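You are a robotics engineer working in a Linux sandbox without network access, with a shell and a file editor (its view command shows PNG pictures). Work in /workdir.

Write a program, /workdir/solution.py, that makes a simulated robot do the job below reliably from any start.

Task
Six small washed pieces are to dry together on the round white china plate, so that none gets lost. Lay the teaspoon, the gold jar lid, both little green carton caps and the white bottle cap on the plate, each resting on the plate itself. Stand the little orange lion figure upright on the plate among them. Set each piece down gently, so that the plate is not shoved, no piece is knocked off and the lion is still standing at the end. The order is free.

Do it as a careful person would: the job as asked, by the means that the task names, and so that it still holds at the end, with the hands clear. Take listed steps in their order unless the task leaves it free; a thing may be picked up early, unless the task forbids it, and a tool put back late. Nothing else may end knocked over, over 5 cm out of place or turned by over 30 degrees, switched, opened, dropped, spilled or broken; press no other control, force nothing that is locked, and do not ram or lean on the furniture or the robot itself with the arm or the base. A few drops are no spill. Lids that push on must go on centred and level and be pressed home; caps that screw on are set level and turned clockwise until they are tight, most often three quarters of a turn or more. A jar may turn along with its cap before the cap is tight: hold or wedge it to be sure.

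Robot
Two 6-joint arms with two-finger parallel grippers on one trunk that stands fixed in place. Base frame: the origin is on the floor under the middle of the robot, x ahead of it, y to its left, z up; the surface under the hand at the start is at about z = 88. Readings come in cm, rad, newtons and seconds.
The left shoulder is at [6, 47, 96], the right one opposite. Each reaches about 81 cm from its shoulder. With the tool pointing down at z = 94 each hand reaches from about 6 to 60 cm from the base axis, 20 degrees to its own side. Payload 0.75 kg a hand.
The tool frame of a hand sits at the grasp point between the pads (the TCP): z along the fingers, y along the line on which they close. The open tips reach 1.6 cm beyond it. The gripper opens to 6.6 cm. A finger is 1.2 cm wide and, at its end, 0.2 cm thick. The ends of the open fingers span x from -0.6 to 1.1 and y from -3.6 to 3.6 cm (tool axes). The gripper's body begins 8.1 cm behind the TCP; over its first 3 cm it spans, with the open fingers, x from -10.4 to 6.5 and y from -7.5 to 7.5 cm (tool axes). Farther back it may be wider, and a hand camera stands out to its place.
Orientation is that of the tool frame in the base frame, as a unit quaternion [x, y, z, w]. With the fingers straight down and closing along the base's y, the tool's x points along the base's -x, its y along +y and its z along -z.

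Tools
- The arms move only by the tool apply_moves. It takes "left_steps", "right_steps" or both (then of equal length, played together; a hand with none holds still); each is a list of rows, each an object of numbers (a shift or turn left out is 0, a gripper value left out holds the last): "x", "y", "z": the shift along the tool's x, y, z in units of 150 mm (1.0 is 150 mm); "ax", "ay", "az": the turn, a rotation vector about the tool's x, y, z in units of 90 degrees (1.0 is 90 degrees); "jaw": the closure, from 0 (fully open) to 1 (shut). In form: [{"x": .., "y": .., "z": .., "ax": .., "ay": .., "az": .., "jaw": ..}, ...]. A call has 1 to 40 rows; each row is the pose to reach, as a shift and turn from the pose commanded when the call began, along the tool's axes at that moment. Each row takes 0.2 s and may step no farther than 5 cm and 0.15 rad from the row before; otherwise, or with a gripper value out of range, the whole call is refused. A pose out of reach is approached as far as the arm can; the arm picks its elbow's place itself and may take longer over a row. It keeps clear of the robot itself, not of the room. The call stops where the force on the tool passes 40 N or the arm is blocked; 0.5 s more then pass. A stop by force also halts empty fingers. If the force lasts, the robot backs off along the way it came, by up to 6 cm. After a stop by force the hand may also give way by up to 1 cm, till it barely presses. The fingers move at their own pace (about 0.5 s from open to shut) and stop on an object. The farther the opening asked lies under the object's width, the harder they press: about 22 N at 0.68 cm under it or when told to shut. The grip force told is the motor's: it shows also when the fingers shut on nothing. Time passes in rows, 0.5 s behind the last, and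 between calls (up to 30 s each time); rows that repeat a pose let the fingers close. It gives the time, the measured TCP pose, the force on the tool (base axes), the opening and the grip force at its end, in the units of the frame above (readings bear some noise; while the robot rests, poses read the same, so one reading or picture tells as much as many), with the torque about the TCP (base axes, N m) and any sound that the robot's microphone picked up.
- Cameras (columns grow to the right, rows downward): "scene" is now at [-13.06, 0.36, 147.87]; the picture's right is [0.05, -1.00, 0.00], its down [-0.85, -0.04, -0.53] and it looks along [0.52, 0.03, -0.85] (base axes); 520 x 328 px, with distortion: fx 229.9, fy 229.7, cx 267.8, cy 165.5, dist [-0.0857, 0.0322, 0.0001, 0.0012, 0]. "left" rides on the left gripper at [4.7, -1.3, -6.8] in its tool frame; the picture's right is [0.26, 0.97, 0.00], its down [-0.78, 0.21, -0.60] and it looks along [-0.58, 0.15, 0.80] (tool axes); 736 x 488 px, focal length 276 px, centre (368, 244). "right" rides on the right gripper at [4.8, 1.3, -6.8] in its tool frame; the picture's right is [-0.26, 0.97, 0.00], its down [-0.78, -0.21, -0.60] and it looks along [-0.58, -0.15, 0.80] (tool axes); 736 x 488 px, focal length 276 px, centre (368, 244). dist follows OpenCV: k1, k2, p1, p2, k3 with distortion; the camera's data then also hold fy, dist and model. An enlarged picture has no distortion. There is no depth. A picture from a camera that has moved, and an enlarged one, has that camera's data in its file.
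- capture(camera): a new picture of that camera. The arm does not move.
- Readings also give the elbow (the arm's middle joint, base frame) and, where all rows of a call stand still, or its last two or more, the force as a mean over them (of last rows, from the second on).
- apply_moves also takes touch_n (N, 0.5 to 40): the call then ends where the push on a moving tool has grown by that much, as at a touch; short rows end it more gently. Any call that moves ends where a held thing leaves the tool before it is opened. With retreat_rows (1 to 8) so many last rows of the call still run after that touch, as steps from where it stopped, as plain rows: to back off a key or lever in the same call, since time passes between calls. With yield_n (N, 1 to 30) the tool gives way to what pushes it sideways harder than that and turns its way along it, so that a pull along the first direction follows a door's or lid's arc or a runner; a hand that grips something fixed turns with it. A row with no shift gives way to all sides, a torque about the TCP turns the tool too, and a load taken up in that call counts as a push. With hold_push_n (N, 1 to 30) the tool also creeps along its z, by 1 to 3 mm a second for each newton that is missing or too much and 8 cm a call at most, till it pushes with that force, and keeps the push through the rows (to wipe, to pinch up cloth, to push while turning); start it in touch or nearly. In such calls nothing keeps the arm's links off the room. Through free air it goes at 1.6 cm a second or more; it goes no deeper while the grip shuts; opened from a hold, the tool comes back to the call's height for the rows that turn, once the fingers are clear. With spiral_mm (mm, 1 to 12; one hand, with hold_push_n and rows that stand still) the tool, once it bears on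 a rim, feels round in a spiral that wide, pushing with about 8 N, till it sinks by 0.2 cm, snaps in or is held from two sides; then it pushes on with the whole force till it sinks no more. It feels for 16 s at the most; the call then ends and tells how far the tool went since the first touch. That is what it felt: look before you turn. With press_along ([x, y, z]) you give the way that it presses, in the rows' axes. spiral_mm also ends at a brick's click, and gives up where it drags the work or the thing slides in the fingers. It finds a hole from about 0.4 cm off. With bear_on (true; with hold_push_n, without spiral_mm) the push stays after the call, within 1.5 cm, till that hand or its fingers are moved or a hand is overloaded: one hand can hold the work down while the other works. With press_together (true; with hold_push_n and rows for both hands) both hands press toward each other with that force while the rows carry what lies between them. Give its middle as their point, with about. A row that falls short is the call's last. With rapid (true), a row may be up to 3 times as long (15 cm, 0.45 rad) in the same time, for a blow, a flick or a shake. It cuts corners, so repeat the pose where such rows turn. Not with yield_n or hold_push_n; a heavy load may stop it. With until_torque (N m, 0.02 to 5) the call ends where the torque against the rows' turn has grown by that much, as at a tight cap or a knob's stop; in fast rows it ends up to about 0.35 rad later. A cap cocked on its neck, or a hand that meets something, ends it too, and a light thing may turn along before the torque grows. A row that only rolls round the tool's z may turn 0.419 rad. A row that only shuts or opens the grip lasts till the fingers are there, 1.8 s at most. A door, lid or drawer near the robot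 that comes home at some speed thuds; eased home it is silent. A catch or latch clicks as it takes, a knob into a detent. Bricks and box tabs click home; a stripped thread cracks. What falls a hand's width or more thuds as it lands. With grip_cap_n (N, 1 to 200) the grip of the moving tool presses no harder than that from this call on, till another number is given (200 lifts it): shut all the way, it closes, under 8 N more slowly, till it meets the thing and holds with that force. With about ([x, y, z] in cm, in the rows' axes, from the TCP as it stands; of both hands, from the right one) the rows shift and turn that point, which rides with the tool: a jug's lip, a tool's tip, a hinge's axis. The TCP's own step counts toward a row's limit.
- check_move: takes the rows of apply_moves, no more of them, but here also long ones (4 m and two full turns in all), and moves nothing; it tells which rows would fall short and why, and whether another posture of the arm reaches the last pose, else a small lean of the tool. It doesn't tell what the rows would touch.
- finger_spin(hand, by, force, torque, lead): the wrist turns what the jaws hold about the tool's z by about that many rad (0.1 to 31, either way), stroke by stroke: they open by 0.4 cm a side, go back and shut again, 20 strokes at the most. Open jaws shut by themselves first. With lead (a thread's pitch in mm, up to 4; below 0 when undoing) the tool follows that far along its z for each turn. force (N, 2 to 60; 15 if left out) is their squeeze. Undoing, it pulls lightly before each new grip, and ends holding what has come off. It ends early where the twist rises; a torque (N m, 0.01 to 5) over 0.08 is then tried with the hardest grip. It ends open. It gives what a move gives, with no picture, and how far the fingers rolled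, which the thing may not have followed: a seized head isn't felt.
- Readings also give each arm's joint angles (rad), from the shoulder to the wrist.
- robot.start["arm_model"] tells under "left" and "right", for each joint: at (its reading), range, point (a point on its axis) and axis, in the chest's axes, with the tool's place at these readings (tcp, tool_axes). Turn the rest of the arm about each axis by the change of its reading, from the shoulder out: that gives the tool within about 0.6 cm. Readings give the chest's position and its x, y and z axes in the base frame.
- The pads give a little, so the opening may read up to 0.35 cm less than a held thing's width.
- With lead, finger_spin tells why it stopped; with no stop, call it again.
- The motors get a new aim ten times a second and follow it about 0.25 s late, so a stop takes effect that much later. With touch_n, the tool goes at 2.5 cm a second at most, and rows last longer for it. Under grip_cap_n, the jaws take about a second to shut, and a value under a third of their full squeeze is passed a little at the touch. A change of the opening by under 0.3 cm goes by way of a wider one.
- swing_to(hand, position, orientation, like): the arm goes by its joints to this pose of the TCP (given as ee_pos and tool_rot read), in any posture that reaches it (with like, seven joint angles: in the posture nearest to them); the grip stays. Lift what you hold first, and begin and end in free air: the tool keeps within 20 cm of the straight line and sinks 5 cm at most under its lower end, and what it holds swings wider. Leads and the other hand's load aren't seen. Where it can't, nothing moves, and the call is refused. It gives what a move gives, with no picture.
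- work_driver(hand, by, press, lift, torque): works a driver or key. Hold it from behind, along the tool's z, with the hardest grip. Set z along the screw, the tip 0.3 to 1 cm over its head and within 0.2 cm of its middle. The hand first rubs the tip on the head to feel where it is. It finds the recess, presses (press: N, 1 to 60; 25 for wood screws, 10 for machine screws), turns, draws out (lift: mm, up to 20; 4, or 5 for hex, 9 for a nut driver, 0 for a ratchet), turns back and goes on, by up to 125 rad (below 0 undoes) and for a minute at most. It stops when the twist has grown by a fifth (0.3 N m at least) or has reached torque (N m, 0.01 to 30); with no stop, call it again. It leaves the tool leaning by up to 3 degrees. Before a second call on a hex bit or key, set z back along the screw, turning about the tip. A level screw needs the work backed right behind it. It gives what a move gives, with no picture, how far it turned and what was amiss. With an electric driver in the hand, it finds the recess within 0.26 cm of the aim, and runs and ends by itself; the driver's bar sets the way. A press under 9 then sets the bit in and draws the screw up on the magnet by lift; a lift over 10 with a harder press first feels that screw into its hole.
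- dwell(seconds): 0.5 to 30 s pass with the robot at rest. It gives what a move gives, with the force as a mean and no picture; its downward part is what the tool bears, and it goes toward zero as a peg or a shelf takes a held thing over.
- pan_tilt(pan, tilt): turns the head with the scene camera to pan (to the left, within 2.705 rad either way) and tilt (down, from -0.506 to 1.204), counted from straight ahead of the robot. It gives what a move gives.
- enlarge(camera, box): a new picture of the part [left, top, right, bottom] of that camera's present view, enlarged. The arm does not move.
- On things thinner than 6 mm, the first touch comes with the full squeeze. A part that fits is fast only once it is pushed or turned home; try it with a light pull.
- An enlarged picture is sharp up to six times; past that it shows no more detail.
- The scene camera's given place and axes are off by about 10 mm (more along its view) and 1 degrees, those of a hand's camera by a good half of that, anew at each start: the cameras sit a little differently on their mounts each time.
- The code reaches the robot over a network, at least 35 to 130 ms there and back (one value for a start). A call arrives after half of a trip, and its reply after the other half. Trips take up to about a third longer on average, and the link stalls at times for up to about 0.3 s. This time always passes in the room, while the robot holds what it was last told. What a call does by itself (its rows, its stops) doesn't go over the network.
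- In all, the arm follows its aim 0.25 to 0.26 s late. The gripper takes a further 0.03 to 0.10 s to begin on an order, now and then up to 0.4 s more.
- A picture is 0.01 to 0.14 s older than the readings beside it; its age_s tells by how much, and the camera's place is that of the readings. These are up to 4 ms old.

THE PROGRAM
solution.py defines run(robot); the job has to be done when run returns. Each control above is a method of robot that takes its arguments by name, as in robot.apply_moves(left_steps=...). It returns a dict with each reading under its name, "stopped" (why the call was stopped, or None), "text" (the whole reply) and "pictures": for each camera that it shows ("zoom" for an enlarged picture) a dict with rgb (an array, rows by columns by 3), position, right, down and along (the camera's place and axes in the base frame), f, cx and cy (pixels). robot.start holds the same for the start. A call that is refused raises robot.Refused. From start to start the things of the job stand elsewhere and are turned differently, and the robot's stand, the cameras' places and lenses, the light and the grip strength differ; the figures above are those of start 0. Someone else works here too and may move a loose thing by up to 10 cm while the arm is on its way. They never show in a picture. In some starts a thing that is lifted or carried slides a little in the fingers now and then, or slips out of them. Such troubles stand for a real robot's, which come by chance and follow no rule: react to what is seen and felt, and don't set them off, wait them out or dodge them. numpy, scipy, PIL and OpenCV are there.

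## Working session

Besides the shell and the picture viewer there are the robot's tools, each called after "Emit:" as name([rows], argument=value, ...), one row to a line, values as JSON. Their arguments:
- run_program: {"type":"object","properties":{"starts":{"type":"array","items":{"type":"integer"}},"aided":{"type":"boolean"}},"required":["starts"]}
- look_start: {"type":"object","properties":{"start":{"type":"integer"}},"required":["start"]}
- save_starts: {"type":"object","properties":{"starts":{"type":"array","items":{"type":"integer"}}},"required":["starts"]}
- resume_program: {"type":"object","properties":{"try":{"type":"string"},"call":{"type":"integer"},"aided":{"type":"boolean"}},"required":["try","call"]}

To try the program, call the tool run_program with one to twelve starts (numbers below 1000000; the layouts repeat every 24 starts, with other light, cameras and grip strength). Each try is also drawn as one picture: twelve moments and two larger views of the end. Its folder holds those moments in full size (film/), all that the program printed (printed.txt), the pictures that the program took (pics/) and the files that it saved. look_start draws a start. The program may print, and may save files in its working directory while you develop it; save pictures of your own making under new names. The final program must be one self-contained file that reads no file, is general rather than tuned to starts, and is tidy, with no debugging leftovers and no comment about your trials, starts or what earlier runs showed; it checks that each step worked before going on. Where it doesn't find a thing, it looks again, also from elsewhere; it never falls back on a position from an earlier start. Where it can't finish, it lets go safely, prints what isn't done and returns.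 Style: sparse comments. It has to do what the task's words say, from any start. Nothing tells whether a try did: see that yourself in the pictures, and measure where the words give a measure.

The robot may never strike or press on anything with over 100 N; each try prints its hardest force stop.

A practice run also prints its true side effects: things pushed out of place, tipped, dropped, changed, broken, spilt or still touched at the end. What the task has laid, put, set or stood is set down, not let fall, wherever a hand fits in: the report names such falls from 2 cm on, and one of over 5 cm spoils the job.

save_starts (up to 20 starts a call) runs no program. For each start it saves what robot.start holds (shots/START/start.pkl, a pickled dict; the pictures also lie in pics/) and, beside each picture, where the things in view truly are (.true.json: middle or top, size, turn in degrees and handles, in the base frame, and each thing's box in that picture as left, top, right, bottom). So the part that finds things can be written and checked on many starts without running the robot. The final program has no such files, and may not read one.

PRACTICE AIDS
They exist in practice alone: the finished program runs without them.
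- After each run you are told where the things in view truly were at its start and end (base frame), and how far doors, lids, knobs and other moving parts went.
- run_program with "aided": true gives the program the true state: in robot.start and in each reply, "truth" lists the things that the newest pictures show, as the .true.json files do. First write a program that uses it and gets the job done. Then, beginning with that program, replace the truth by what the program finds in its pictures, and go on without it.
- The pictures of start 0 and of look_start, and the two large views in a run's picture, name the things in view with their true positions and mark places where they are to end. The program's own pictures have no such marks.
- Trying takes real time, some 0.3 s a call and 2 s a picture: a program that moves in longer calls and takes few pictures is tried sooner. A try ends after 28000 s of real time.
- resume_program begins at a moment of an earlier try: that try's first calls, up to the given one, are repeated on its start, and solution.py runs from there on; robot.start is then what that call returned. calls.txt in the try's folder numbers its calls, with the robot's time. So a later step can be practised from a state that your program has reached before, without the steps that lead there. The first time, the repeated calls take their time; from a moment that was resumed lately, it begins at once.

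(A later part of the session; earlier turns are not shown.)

View /workdir/m1.png

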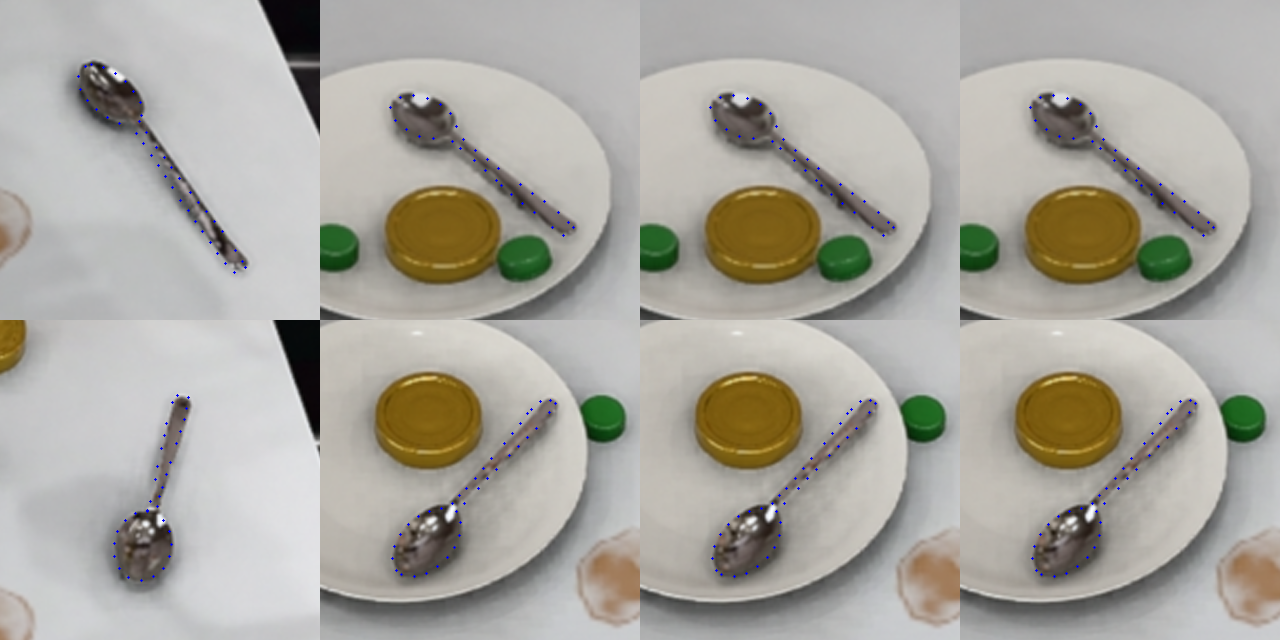

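```bash
cd /workdir; ls; ls src dev runs; wc -l src/*.py; cat src/a_geom.py src/b_cam.py
```

```text
dev
m1.png
m2.png
m_hand.png
m_scene.png
pics
runs
shots
show_truth.py
solution.py
src
src_v1
start0
dev:
an.py
base.py
build.py
cal7.pkl
ex1.py
ex2.py
ex3.py
fallen.pkl
glob1.py
kin.py
lay.py
lib.py
m1.png
mkset.py
moves.py
pnp.py
pnp1.pkl
rel.py
set_008_start7.pkl
set_008_start9.pkl
set_009_start13.pkl
set_009_start16.pkl
set_009_start4.pkl
set_009_start7.pkl
t1.py
t10.py
t11.py
t12.py
t13.py
t14.py
t15.py
t16.py
t17.py
t18.py
t19.py
t2.py
t20.py
t21.py
t22.py
t3.py
t4.py
t5.py
t6.py
t7.py
t8.py
t9.py
tail.py
x_topple.py

runs:
003_start13
004_start0
005_start0
005_start1
005_start2
006_start2
007_start12
007_start19
007_start7
007_start9
008_start7
008_start9
009_start13
009_start16
009_start4
009_start7
010_start12
010_start15
010_start19
010_start6

src:
a_geom.py
b_cam.py
c_things.py
d_find.py
e_cal.py
f_arm.py
g_plan.py
h_job.py
   93 src/a_geom.py
  190 src/b_cam.py
  147 src/c_things.py
  209 src/d_find.py
   78 src/e_cal.py
  162 src/f_arm.py
  170 src/g_plan.py
  273 src/h_job.py
 1322 total
"""Lay five small pieces on a plate and stand a lion figure among them.

The head camera surveys the counter, each arm is calibrated against what lies there, and the
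hand cameras guide every grasp and every set-down. Lengths are in cm, angles in rad.
"""
import itertools
from collections import Counter
from dataclasses import dataclass, field, replace

import cv2
import numpy as np
from scipy.optimize import least_squares
from scipy.spatial.transform import Rotation

COUNTER = 88.0
UP = np.array([0.0, 0.0, 1.0])
JOINTS = [0, 1, 3, 4, 5, 6]
BRIGHT, DARK, EITHER = (1 / 3,) * 3, (-1 / 3,) * 3, None


def rot(v):
    return cv2.Rodrigues(np.asarray(v, float))[0]


def rotvec(R):
    return Rotation.from_matrix(R).as_rotvec()


def tool(heading, lean=0.0):
    """Fingers down, closing across `heading`, their tips swung towards it by `lean`."""
    return rot(heading * UP) @ rot([0, -lean, 0]) @ np.diag([-1.0, 1.0, -1.0])


def wrap(angle):
    return (angle + np.pi) % (2 * np.pi) - np.pi


def bearing(v):
    return np.arctan2(v[1], v[0])


def flat(angle):
    return np.array([np.cos(angle), np.sin(angle), 0.0])


def apart(a, b):
    return np.hypot(a[0] - b[0], a[1] - b[1])


def box(x, y, z, n):
    """A grid of points over three spans."""
    return np.array(list(itertools.product(*(np.linspace(*span, k) for span, k in zip((x, y, z), n)))))


def lathe(profile, n=48):
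    """Rings of points, one for each radius and height."""
    a = np.linspace(0, 2 * np.pi, n, endpoint=False)
    return np.vstack([np.c_[r * np.cos(a), r * np.sin(a), np.full(n, z)] for r, z in profile])


class Chain:
    """Kinematics of one arm."""

    def __init__(self, model, chest):
        self.at = np.array(model["at"])[JOINTS]
        self.range = np.array(model["range"])[JOINTS]
        self.points = np.array(model["point"])[JOINTS] + chest
        axes = np.array(model["axis"])[JOINTS]
        self.axes = axes / np.linalg.norm(axes, axis=1, keepdims=True)
        self.tcp = np.array(model["tcp"]) + chest
        self.frame = Rotation.from_matrix(np.array(model["tool_axes"]).T).as_matrix()
        self.shoulder = self.points[1]

    def forward(self, q):
        """Tool position and frame, and each joint's axis and a point on it."""
        R, t, axes, points = np.eye(3), np.zeros(3), [], []
        for axis, point, turn in zip(self.axes, self.points, q - self.at):
            axes.append(R @ axis)
            points.append(R @ point + t)
            Q = rot(axis * turn)
            t, R = t + R @ (point - Q @ point), R @ Q
        return R @ self.tcp + t, R @ self.frame, np.array(axes), np.array(points)

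    def inverse(self, p, R, q):
        """Joint angles near q for a tool pose, or None."""
        for _ in range(25):
            p0, R0, axes, points = self.forward(q)
            error = np.r_[p - p0, rotvec(R @ R0.T)]
            if np.abs(error).max() < 1e-5:
                return q
            step = np.linalg.lstsq(np.c_[np.cross(axes, p0 - points), axes].T, error, rcond=1e-5)[0]
            q = q + step * min(1.0, 0.4 / np.abs(step).max())
        return None


def camera_frame(picture):
    axes = np.stack([picture["right"], picture["down"], picture["along"]], 1)
    return np.array(picture["position"], float), Rotation.from_matrix(axes).as_matrix()


class HeadEye:
    """The head camera; x is the turn and the shift of its mount."""
    spread = np.array([0.015] * 3 + [1.0] * 3)

    def __init__(self):
        self.x = np.zeros(6)

    def place(self, shot):
        C, R = shot.given
        return C + R @ self.x[3:], R @ rot(self.x[:3])

    def slopes(self, shot, X, g):
        """How residuals with gradient g at the points X change with x."""
        return -np.c_[np.cross(X - shot.C, g) @ shot.R, g @ shot.R]


class HandEye:
    """A hand camera and the true geometry of its arm; x is the turn and the shift of the
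    mount, the offset of each joint, its give under gravity, and the shift of the arm's base."""
    spread = np.array([0.012] * 3 + [0.6, 0.6, 1.0] + [0.02] * 3 + [0.07] * 3 + [0.01] * 6 + [0.15] * 3)

    def __init__(self, chain):
        self.chain, self.x = chain, np.zeros(21)
        self.offset = self.bias = self.frame = None

    def learn_mount(self, views):
        """The nominal mount, from pairs of joint readings and pictures."""
        tools = [self.chain.forward(q)[:2] for q, _ in views]
        cameras = [camera_frame(picture) for _, picture in views]
        fit = np.linalg.lstsq(np.vstack([np.c_[R, np.eye(3)] for _, R in tools]),
                              np.hstack([c[0] - t[0] for c, t in zip(cameras, tools)]), rcond=None)[0]
        self.offset, self.bias = fit[:3], fit[3:]
        self.frame = Rotation.from_matrix([t[1].T @ c[1] for c, t in zip(cameras, tools)]).mean().as_matrix()

    def shot(self, picture, q, gap):
        """The picture's own place is steadier than the joint readings, so they are taken from it."""
        C, Rc = camera_frame(picture)
        R = Rc @ self.frame.T
        return Shot(picture, self, self.chain.inverse(C - self.bias - R @ self.offset, R, q), gap)

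    def load(self, q):
        p, R, axes, points = self.chain.forward(q)
        return np.cross(axes, p - 11 * R[:, 2] - points)[:, 2] / [1, 50, 30, 10, 10, 10]

    def bend(self, q):
        return self.x[6:12] + self.x[12:18] * self.load(q)

    def tool(self, q):
        p, R = self.chain.forward(q + self.bend(q))[:2]
        return p + self.x[18:], R

    def joints(self, p, R, near):
        q = self.chain.inverse(p - self.x[18:], R, near)
        return None if q is None else q - self.bend(q - self.bend(q))

    def place(self, shot):
        p, R = shot.hand = self.tool(shot.q)
        return p + R @ (self.offset + self.frame @ self.x[3:6]), R @ self.frame @ rot(self.x[:3])

    def slopes(self, shot, X, g):
        axes, points = self.chain.forward(shot.q + self.bend(shot.q))[2:]
        joints = np.cross(X, g) @ axes.T - g @ np.cross(axes, points).T
        return -np.c_[np.cross(X - shot.C, g) @ shot.R, g @ shot.R, joints, joints * self.load(shot.q), g]


def finger(side, gap, top):
    """Corners of one finger in the tool frame, from its tip back to z = top."""
    return np.array([[x, side * (gap / 2 + y), 1.6 - back] for back in (0.0, 1.6 - top)
                     for x in (-0.41 - 0.154 * back, 0.70 + 0.209 * back)
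                     for y in (0.1, 0.24 + 0.408 * back)])


class Shot:
    """A white-balanced picture together with the camera's corrected place."""

    def __init__(self, picture, eye, q=None, gap=None):
        rgb = cv2.GaussianBlur(np.asarray(picture["rgb"], np.float32), (0, 0), 0.6)
        pixels = rgb[::4, ::4].reshape(-1, 3)
        low = pixels.min(1)
        self.rgb = rgb / np.median(pixels[low >= np.percentile(low, 70)], 0).clip(20)
        self.size = np.array(rgb.shape[1::-1])
        self.f, self.centre = picture["f"], np.array([picture["cx"], picture["cy"]]) - 0.5
        self.eye, self.q, self.gap, self.given = eye, q, gap, camera_frame(picture)
        self.update()
        self.mask_fingers()

    def update(self):
        self.C, self.R = self.eye.place(self)

    def fingers(self, top):
        p, R = self.hand
        return [p + finger(side, self.gap, top) @ R.T for side in (-1, 1)]

    def mask_fingers(self):
        hidden = np.zeros(self.rgb.shape[:2], np.uint8)
        for corners in self.fingers(-6.0) if self.q is not None else []:
            hull = cv2.convexHull(self.project(corners).astype(np.int32))
            cv2.fillConvexPoly(hidden, hull, 1)
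        self.hidden = cv2.dilate(hidden, np.ones((7, 7), np.uint8))

    def depth(self, X):
        return (X - self.C) @ self.R[:, 2]

    def project(self, X):
        d = (X - self.C) @ self.R
        return self.centre + self.f * d[..., :2] / np.maximum(d[..., 2:], 0.3)

    def ground(self, uv, z):
        ray = self.R @ np.r_[(uv - self.centre) / self.f, 1.0]
        return self.C + ray * (z - self.C[2]) / min(ray[2], -1e-3)

    def sample(self, image, uv, outside=0.0):
        uv = uv.astype(np.float32)
        return cv2.remap(image, uv[..., 0], uv[..., 1], cv2.INTER_LINEAR, borderValue=outside)

    def shows(self, uv):
        return self.sample(self.hidden, uv, 1) == 0

    def top_view(self, area, z, step):
        """The picture laid on the plane at z: pixels, where they are valid, and their places."""
        x, y = np.meshgrid(*(np.arange(low, high, step) for low, high in zip(*area)))
        X = np.dstack([x, y, np.full_like(x, z)])
        uv = self.project(X)
        return self.sample(self.rgb, uv), self.shows(uv) & (self.depth(X) > 1), X

    def outline(self, parts):
        """Points along the silhouette of convex parts, and its outward normals in the picture."""
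        points, normals, hulls = [], [], []
        for part in parts:
            part = part[self.depth(part) > 1.0]
            if len(part) < 4:
                continue
            uv = self.project(part)
            ring = cv2.convexHull(uv.astype(np.float32), returnPoints=False).ravel()
            side = np.roll(uv[ring], -1, 0) - uv[ring]
            length = np.linalg.norm(side, axis=1) + 1e-9
            stretch = length * self.depth(part[ring] + part[np.roll(ring, -1)] - self.C)
            ends = np.cumsum(stretch)
            along = np.linspace(0, ends[-1], int(np.clip(length.sum() / 3, 12, 160)), endpoint=False)
            i = np.searchsorted(ends, along)
            share = ((ends[i] - along) / stretch[i])[:, None]
            points.append(share * part[ring][i] + (1 - share) * part[np.roll(ring, -1)][i])
            normal = side[:, ::-1] * [1, -1] / length[:, None]
            normals.append(normal[i])
            hulls.append((normal, (normal * uv[ring]).sum(1)))
        if not points:
            return np.zeros((0, 3)), np.zeros((0, 2))
        owner = np.repeat(np.arange(len(points)), [len(p) for p in points])
        points, normals = np.vstack(points), np.vstack(normals)
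        uv, keep = self.project(points), np.ones(len(points), bool)
        for k, (normal, offset) in enumerate(hulls):
            keep &= (owner == k) | ((uv @ normal.T - offset).max(1) > 0.5)
        return points[keep], normals[keep]

    def edges(self, X, normals, channel, span, least=0.03, masked=True):
        """Search along the normals for the steepest drop of a colour channel.
        Gives the points with an edge, its pixel and normal, and how many points were in view."""
        if not len(X):
            return X, normals, normals, 0
        steps = np.arange(-span - 1, span + 1.1, 0.5)
        uv = self.project(X)
        line = uv[:, None] + steps[:, None] * normals[:, None]
        seen = ((line > 0) & (line < self.size - 1)).all((1, 2))
        if masked:
            seen &= self.shows(uv[:, None] + np.array([-2, 0, 2])[:, None] * normals[:, None]).all(1)
        value = self.sample(self.rgb, line) @ np.asarray(channel or BRIGHT, float)
        drop = value[:, :-3] - value[:, 3:]
        if channel is EITHER:
            drop = np.maximum(drop, -0.6 * drop)
        if masked:
            drop *= self.shows(line)[:, :-3] & self.shows(line)[:, 3:]
        j = drop.argmax(1)
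        i = np.flatnonzero(seen & (j > 0) & (j < drop.shape[1] - 1) & (drop.max(1) > least))
        a, b, c = (drop[i, j[i] + k] for k in (-1, 0, 1))
        shift = steps[j[i]] + 0.75 + 0.25 * (a - c) / (a - 2 * b + c - 1e-9)
        return X[i], uv[i] + shift[:, None] * normals[i], normals[i], int(seen.sum())

    def misfit(self, X, pixels, normals):
        """Distances of projected points from their edges, and the gradient by the points."""
        d = (X - self.C) @ self.R
        across = (normals * d[:, :2]).sum(1) / d[:, 2]
        g = np.c_[normals, -across] * (self.f / d[:, 2:]) @ self.R.T
        return ((self.project(X) - pixels) * normals).sum(1), g
```

```bash
cd /workdir; cat src/c_things.py src/d_find.py
```

```text
@dataclass(eq=False)
class Kind:
    """A sort of thing. Its outline is that of the convex `parts` and shows in the colour `channel`;
    `discs` (offset along x, radius) cover its footprint; `body` holds points on its outside.
    It is gripped at `grip`, where it is `width` wide, with the tips `depth` beyond that point."""
    name: str
    height: float
    discs: list
    parts: list = None
    channel: tuple = BRIGHT
    hues: tuple = None
    body: np.ndarray = None
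    grip: tuple = None
    width: float = 0.0
    depth: float = 0.0


def ball(radii, centre, n=160):
    k = np.arange(n) + 0.5
    z = 1 - 2 * k / n
    r = np.sqrt(1 - z * z)
    return np.c_[r * np.cos(2.4 * k), r * np.sin(2.4 * k), z] * radii + centre


def lion_parts():
    mane = [ball(0.57, [1.42 * np.sin(t), 0.32, 2.28 + 1.43 * np.cos(t)])
            for t in np.linspace(-2.09, 2.09, 7)]
    return [lathe([(1.0, 0), (1.0, 1.5)]), ball([1.62, 1.27, 1.56], [0, 0, 2.33], 400)] + mane


def spoon_parts():
    stations = [(-6.9, 0.35, 0.15), (-5.5, 0.46, 0.35), (-2.0, 0.31, 0.5), (1.0, 0.2, 0.85), (2.5, 0.22, 1.05)]
    sections = [box((x, x), (-w, w), (z - 0.08, z + 0.08), (1, 2, 2)) for x, w, z in stations]
    bowl = lathe([(1.0, 0.85), (0.6, 0.25), (0.1, 0.0)], 32) * [2.25, 1.4, 1] + [4.7, 0, 0]
    return [np.vstack(pair) for pair in zip(sections, sections[1:])] + [bowl]


PLATE = Kind("plate", 2.0, [(0, 10.0)], [lathe([(9.97, 1.93), (9.97, 1.98)], 72)])
ROLL = Kind("kitchen roll", 23.0, [(0, 5.7)])
BOTTLE = Kind("spray bottle", 27.0, [(-2.7, 3.4), (0, 3.4), (2.7, 3.4)])
GOLD = Kind("gold jar lid", 1.4, [(0, 3.05)], [lathe([(2.96, 0), (2.92, 1.27), (2.72, 1.35)])],
            channel=(0.7, 0.7, -1.4), hues=(36.5, 62), body=lathe([(3.0, 0), (3.0, 1.4), (0, 0)], 20),
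            grip=(0, 0, 0.85), width=6.0, depth=0.6)
GREEN = Kind("green carton cap", 1.1, [(0, 1.35)], [lathe([(1.3, 0), (1.26, 0.92), (1.09, 1.07)])],
             channel=(-1, 2, -1), hues=(85, 165), body=lathe([(1.3, 0), (1.3, 1.1)], 16),
             grip=(0, 0, 0.75), width=2.6, depth=0.5)
WHITE = Kind("white bottle cap", 1.8, [(0, 1.7)], [lathe([(1.69, 1.77)])],
             channel=EITHER, body=lathe([(1.7, 0), (1.7, 1.8)], 16),
             grip=(0, 0, 1.1), width=3.4, depth=0.8)
SPOON = Kind("teaspoon", 1.4, [(x, 0.6) for x in np.arange(-6.4, 3, 1.2)] + [(4.0, 1.45), (5.5, 1.45)],
             spoon_parts(), channel=DARK, body=np.vstack(spoon_parts()),
             grip=(-0.5, 0, 0.65), width=0.6, depth=0.45)
LION = Kind("lion", 4.2, [(0, 1.9)], lion_parts(), channel=(1, 0, -1), hues=(14, 36.5),
            body=np.vstack([lathe([(1.0, 0)], 16), ball(1.62, [0, 0, 2.35], 80)]),
            grip=(0, 0, 2.33), width=3.4, depth=1.3)
PIECES = {GOLD: 1, SPOON: 1, GREEN: 2, WHITE: 1, LION: 1}


@dataclass(eq=False)
class Thing:
    """A thing with the middle of its foot at `pos`; `score` tells how well it was seen."""
    kind: Kind
    pos: np.ndarray
    R: np.ndarray = field(default_factory=lambda: np.eye(3))
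    score: float = 0.0

    def parts(self):
        return [self.pos + part @ self.R.T for part in self.kind.parts]

    def body(self):
        return self.pos + self.kind.body @ self.R.T

    def middle(self):
        return self.pos + self.R[:, 2] * self.kind.height / 2

    def yaw(self):
        return bearing(self.R[:, 0])

    def tilt(self):
        return np.arccos(min(1.0, self.R[2, 2]))

    def fallen(self):
        return self.kind is LION and self.tilt() > 0.6

    def way(self):
        """The bearing of a long piece, which is gripped across it; None for a round one."""
        if self.fallen():
            return bearing(self.R[:, 2])
        return self.yaw() if self.kind is SPOON else None

    def discs(self):
        """The footprint as rows of x, y and radius."""
        x, r = np.array(self.kind.discs).T
        return np.c_[self.middle()[:2] + x[:, None] * self.R[:2, 0], r + 0.4 * self.fallen()]


def best(things):
    return max(things, key=lambda thing: thing.score)


def gap_between(a, b):
    a, b = a.discs(), b.discs()
    return (np.linalg.norm(a[:, None, :2] - b[:, :2], axis=2) - a[:, 2:] - b[:, 2]).min()


def dish(r):
    """Height of the plate's inside at a distance from its middle."""
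    return COUNTER + np.interp(r, [6.3, 10.0], [0.62, 1.97])


def surface(X, plate):
    """Height of the plate or of the counter under points."""
    r = np.linalg.norm(X[:, :2] - plate.pos[:2], axis=1) if plate else np.full(len(X), np.inf)
    return np.where(r < 10, dish(r), COUNTER)


def over_plate(thing, plate):
    return plate is not None and apart(thing.middle(), plate.pos) < 9.8


def within_plate(thing, plate):
    discs = thing.discs()
    return (np.linalg.norm(discs[:, :2] - plate.pos[:2], axis=1) + discs[:, 2]).max() < 10.0


def touching(thing, plate):
    """The thing raised or lowered until it just meets what is under it."""
    X = thing.body()
    support = plate if thing.kind is SPOON or over_plate(thing, plate) else None
    return replace(thing, pos=thing.pos + UP * (surface(X, support) - X[:, 2]).max())


def resting(thing, plate):
    """The thing as it comes to rest from level, following the slope of the plate."""
    if thing.fallen():
        return touching(thing, plate)
    way, slope = flat(thing.yaw()), 0.0
    if thing.kind is SPOON:
        slope = np.diff(surface(thing.pos + np.outer([-6.8, 4.7], way), plate))[0] / 11.5
    elif over_plate(thing, plate):
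        way, r = flat(bearing(thing.pos - plate.pos)), apart(thing.pos, plate.pos)
        foot = 1.0 if thing.kind is LION else thing.kind.width / 2
        slope = (dish(r + foot) - dish(r - foot)) / (2 * foot)
    R = rot(np.arctan(slope) * np.cross(way, UP)) @ rot(thing.yaw() * UP)
    return touching(replace(thing, R=R), plate)


SEARCH = np.array([[20.0, -48.0], [73.0, 50.0]])
FIXED = 1e-3


def robust_step(rows, residuals, scale, x, spread):
    """One Gauss-Newton step on pixel residuals, with a prior that keeps x within its spread."""
    weight = 0.5 / np.sqrt(1 + (residuals / scale) ** 2)
    A = np.vstack([rows * weight[:, None], np.diag(1 / spread)])
    return -np.linalg.solve(A.T @ A, A.T @ np.r_[residuals * weight, x / spread])


def refit(thing, shots, shift=(2, 2, FIXED), turn=(FIXED,) * 3, spans=(0.6, 0.3, 0.1), axes=np.eye(3)):
    """Shift and turn a thing, by about as much as allowed along the axes, until its outline lies
    on edges that are sought within the spans. Its score is the share of outline that does."""
    thing, x = replace(thing, score=0.0), np.zeros(6)
    for span in spans:
        found, seen, total = [], 0, 0
        for shot in shots:
            pixels = np.clip(span * shot.f / max(shot.depth(thing.middle()), 5), 2, 30)
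            outline = shot.outline(thing.parts())
            X, uv, normals, count = shot.edges(*outline, thing.kind.channel, pixels)
            found.append((shot, (X - thing.pos) @ thing.R, uv, normals, np.full(len(X), pixels / 3)))
            seen, total = seen + count, total + len(outline[0])
        scale = np.hstack([f[4] for f in found])
        if len(scale) < 6:
            return thing
        for _ in range(3):
            rows, residuals, pivot = [], [], thing.middle()
            for shot, own, uv, normals, _ in found:
                X = thing.pos + own @ thing.R.T
                r, g = shot.misfit(X, uv, normals)
                rows.append(np.c_[g @ axes, np.cross(X - pivot, g) @ axes])
                residuals.append(r)
            step = robust_step(np.vstack(rows), np.hstack(residuals), scale, x, np.r_[shift, turn])
            x += step
            Q = rot(axes @ step[3:])
            thing.pos, thing.R = pivot + axes @ step[:3] + Q @ (thing.pos - pivot), Q @ thing.R
    thing.score = (np.abs(np.hstack(residuals)) < 1.6 * scale).sum() / max(seen, 0.4 * total)
    return thing


def follow(thing, shots, spans=(0.6, 0.3, 0.1)):
    """Fit a thing anew that may have slid a little on its support."""
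    spin = 0.3 if thing.kind in (SPOON, LION) else FIXED
    return refit(thing, shots, turn=(FIXED, FIXED, spin), spans=spans)


def standing_lion(lion, shots):
    return best(follow(replace(lion, R=rot(yaw * UP)), shots) for yaw in np.arange(8) * np.pi / 4)


def lion_pose(lion, shots, plate):
    """The lion standing or fallen, whichever suits the pictures."""
    head = lion.pos + lion.R @ LION.grip
    standing = standing_lion(resting(Thing(LION, head), plate), shots)
    if standing.score > 0.8:
        return standing
    attitudes = [rot(way * UP) @ rot([0, 1.45, 0]) @ rot(roll * UP)
                 for way in np.arange(12) * np.pi / 6 for roll in np.arange(8) * np.pi / 4]
    rough = [refit(touching(Thing(LION, head - R @ LION.grip, R), plate), shots,
                   (2, 2, 0.5), (0.6,) * 3, (1.0, 0.5, 0.25)) for R in attitudes]
    rough.sort(key=lambda t: -t.score)
    return best([standing] + [refit(t, shots, (1, 1, 0.5), (0.4,) * 3, (0.4, 0.2, 0.1, 0.1)) for t in rough[:12]])


def coloured(shot, hues):
    hue, saturation, value = cv2.split(cv2.cvtColor(shot.rgb, cv2.COLOR_RGB2HSV))
    mask = (hue > hues[0]) & (hue < hues[1]) & (saturation > 0.52) & (value > 0.12) & (shot.hidden == 0)
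    return cv2.morphologyEx(mask.astype(np.uint8), cv2.MORPH_OPEN, np.ones((3, 3), np.uint8))


def blobs(shot, kind):
    """Middles of the patches that have a kind's colour and about its size."""
    _, _, stats, middles = cv2.connectedComponentsWithStats(coloured(shot, kind.hues))
    for stat, uv in zip(stats[1:], middles[1:]):
        pos = shot.ground(uv, COUNTER + kind.height / 2) - UP * kind.height / 2
        if shot.depth(pos) < 100:
            hull = cv2.convexHull(shot.project(pos + np.vstack(kind.parts)).astype(np.float32))
            if 0.3 < stat[4] / cv2.contourArea(hull) < 1.7:
                yield uv


def peaks(score, least, count):
    """Rows and columns of the highest local maxima."""
    cells = np.argwhere((score == cv2.dilate(score, np.ones((15, 15), np.uint8))) & (score > least))
    return sorted(map(tuple, cells), key=lambda cell: -score[cell])[:count]


def ring_score(rgb, valid, radius, blur=0.8):
    """How much each pixel looks like the middle of a bright disc, from -1 to 1."""
    grey = cv2.GaussianBlur(np.log(rgb.mean(2) + 0.05), (0, 0), blur)
    gy, gx = np.gradient(grey)
    gain = cv2.erode(valid.astype(np.float32), np.ones((5, 5), np.uint8)) / (np.hypot(gx, gy) + 0.012)
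    y, x = np.mgrid[-int(radius) - 3:int(radius) + 4, -int(radius) - 3:int(radius) + 4]
    r = np.hypot(x, y) + 1e-6
    band = np.exp(-0.5 * ((r - radius) / blur) ** 2)
    band /= band.sum() * r
    return -cv2.filter2D(gx * gain, -1, x * band) - cv2.filter2D(gy * gain, -1, y * band)


def grounded(shot, kind, uv, rise, plate, yaw=0.0):
    """The resting thing whose point at `rise` over its foot is seen at a pixel."""
    thing = Thing(kind, shot.ground(uv, COUNTER + 1.0 + rise) - rise * UP, rot(yaw * UP))
    for _ in range(3):
        thing = resting(thing, plate)
        point = thing.pos + rise * thing.R[:, 2]
        thing.pos = thing.pos + shot.ground(uv, point[2]) - point
    return thing


def plates(shot):
    rgb, valid, places = shot.top_view(SEARCH, COUNTER + 1.95, 0.25)
    for cell in peaks(ring_score(rgb, valid, 39.9, 1.2), 0.12, 2):
        plate = refit(Thing(PLATE, places[cell] - 1.95 * UP), [shot], (2, 2, 2))
        plate.pos = shot.ground(shot.project(plate.pos + 1.95 * UP), COUNTER + 1.95) - 1.95 * UP
        yield plate


def white_caps(shot, plate):
    rgb, valid, places = shot.top_view(SEARCH, COUNTER + 1.9, 0.15)
    score = ring_score(rgb, valid, 11.3)
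    plain = (rgb.min(2) > 0.45) & (rgb.min(2) > 0.75 * rgb.max(2))
    disc = cv2.getStructuringElement(cv2.MORPH_ELLIPSE, (19, 19)).astype(np.float32)
    score *= cv2.filter2D(plain.astype(np.float32), -1, disc / disc.sum()) > 0.9
    for cell in peaks(score, 0.2, 3):
        cap = follow(grounded(shot, WHITE, shot.project(places[cell]), 1.77, plate), [shot], (0.3, 0.1))
        yield replace(cap, score=cap.score * min(1.0, score[cell] / 0.75))


def spoon_kernels(angle, step):
    """Filters for a bowl and a stem that are darker than each of their flanks."""
    y, x = np.mgrid[-42:43, -42:43] * step
    u, v = x * np.cos(angle) + y * np.sin(angle), y * np.cos(angle) - x * np.sin(angle)
    oval, stem = np.hypot((u - 4.7) / 2.25, v / 1.4), np.abs(u + 2.3) < 4.4
    for inside, beside in ((oval < 0.9, np.abs(oval - 1.5) < 0.15),
                           (stem & (np.abs(v) < 0.3), stem & (np.abs(np.abs(v) - 1.1) < 0.3))):
        for flank in (beside & (v > 0), beside & (v < 0)):
            yield inside / inside.sum() - flank / flank.sum()


def spoons(shot, plate, area=SEARCH, step=0.2):
    rgb, valid, places = shot.top_view(area, COUNTER + 0.7, step)
    if not valid.any():
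        return
    grey = rgb.mean(2)
    ground = cv2.morphologyEx(grey, cv2.MORPH_CLOSE, cv2.getStructuringElement(cv2.MORPH_ELLIPSE, (21, 21)))
    vivid = cv2.dilate((np.ptp(rgb, axis=2) > 0.22).astype(np.uint8), np.ones((3, 3), np.uint8))
    dark = np.clip((1 - grey / (ground + 1e-3) - 0.08) / 0.3, 0, 1) * (vivid == 0)
    dark = (np.where(ground < 0.4, 1, dark) * valid).astype(np.float32)
    score, angles = np.zeros_like(dark), np.zeros_like(dark)
    for angle in np.radians(np.arange(0, 360, 5)):
        match = np.min([cv2.filter2D(dark, -1, kernel) for kernel in spoon_kernels(angle, step)], 0)
        angles[match > score] = angle
        score = np.maximum(score, match)
    for cell in peaks(score, 0.2, 4):
        spoon = grounded(shot, SPOON, shot.project(places[cell]), 0.7, plate, angles[cell])
        around = shot.project(spoon.pos + lathe([(1, 0)], 24) * [8.5, 3, 0] @ spoon.R.T)
        if np.percentile(shot.sample(shot.rgb, around[None]).max(2), 25) > 0.45:
            yield replace(spoon, score=min(1.0, 2 * (score[cell] - 0.22)))


def candidates(shot, kind, plate, avoid):
    if kind is PLATE:
        return list(plates(shot))
    if kind.hues:
        things = [grounded(shot, kind, uv, kind.height / 2, plate) for uv in blobs(shot, kind)]
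    else:
        things = (spoons if kind is SPOON else white_caps)(shot, plate)
    things = [t for t in things if (t.pos[:2] > SEARCH[0]).all() and (t.pos[:2] < SEARCH[1]).all()
              and all(gap_between(t, other) > -1.0 for other in avoid)]
    if kind is LION:
        return [lion_pose(t, [shot], plate) for t in things]
    return [follow(t, [shot]) for t in things] if kind.hues else things


def track(thing, shots, plate):
    """The best sighting of a known thing near its last place."""
    if thing.kind is not SPOON:
        return best(follow(thing, [shot]) for shot in shots)
    area = thing.pos[:2] + [[-11], [11]]
    return best([replace(thing, score=0.0)] + [t for shot in shots for t in spoons(shot, plate, area)])


def find(shots, kind, count, known=(), plate=None, avoid=()):
    """The best distinct sightings of a kind; known things that are still in place come first."""
    tracked = [track(thing, shots, plate) for thing in known]
    sure = [t for t in tracked if t.score > 0.75]
    if len(sure) < count or len(sure) > 1 and apart(sure[0].pos, sure[1].pos) < 2.0:
        tracked += [t for shot in shots for t in candidates(shot, kind, plate, avoid)]
    chosen = []
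    for thing in sorted(tracked, key=lambda t: (t not in sure, -t.score)):
        if thing.score > 0.45 and all(apart(thing.middle(), t.middle()) > 2.0 for t in chosen):
            chosen.append(thing)
    return chosen[:count]


def tall_things(shot):
    """The kitchen roll, known by its top and its dark core, and the spray bottle, by its label."""
    rgb, valid, places = shot.top_view(SEARCH + [[15, 0], [8, 0]], COUNTER + ROLL.height, 0.25)
    score = np.minimum(2 * ring_score(rgb, valid, 22.4, 1.2), -ring_score(rgb, valid, 8.0, 1.2))
    found = [Thing(ROLL, places[cell] - ROLL.height * UP) for cell in peaks(score, 0.25, 1)]
    label = cv2.morphologyEx(coloured(shot, (10, 36.5)), cv2.MORPH_CLOSE, np.ones((7, 7), np.uint8))
    for left, top, width, height, area in cv2.connectedComponentsWithStats(label)[2][1:]:
        foot = shot.ground(np.array([left + width / 2, top + height]), COUNTER + 1.0)
        if area * (shot.depth(foot) / shot.f) ** 2 > 24 and 45 < foot[0] < 73 and abs(foot[1]) < 45:
            found.append(Thing(BOTTLE, np.array([foot[0] + 2.9, foot[1], COUNTER]), rot(np.pi / 2 * UP)))
    return found
```

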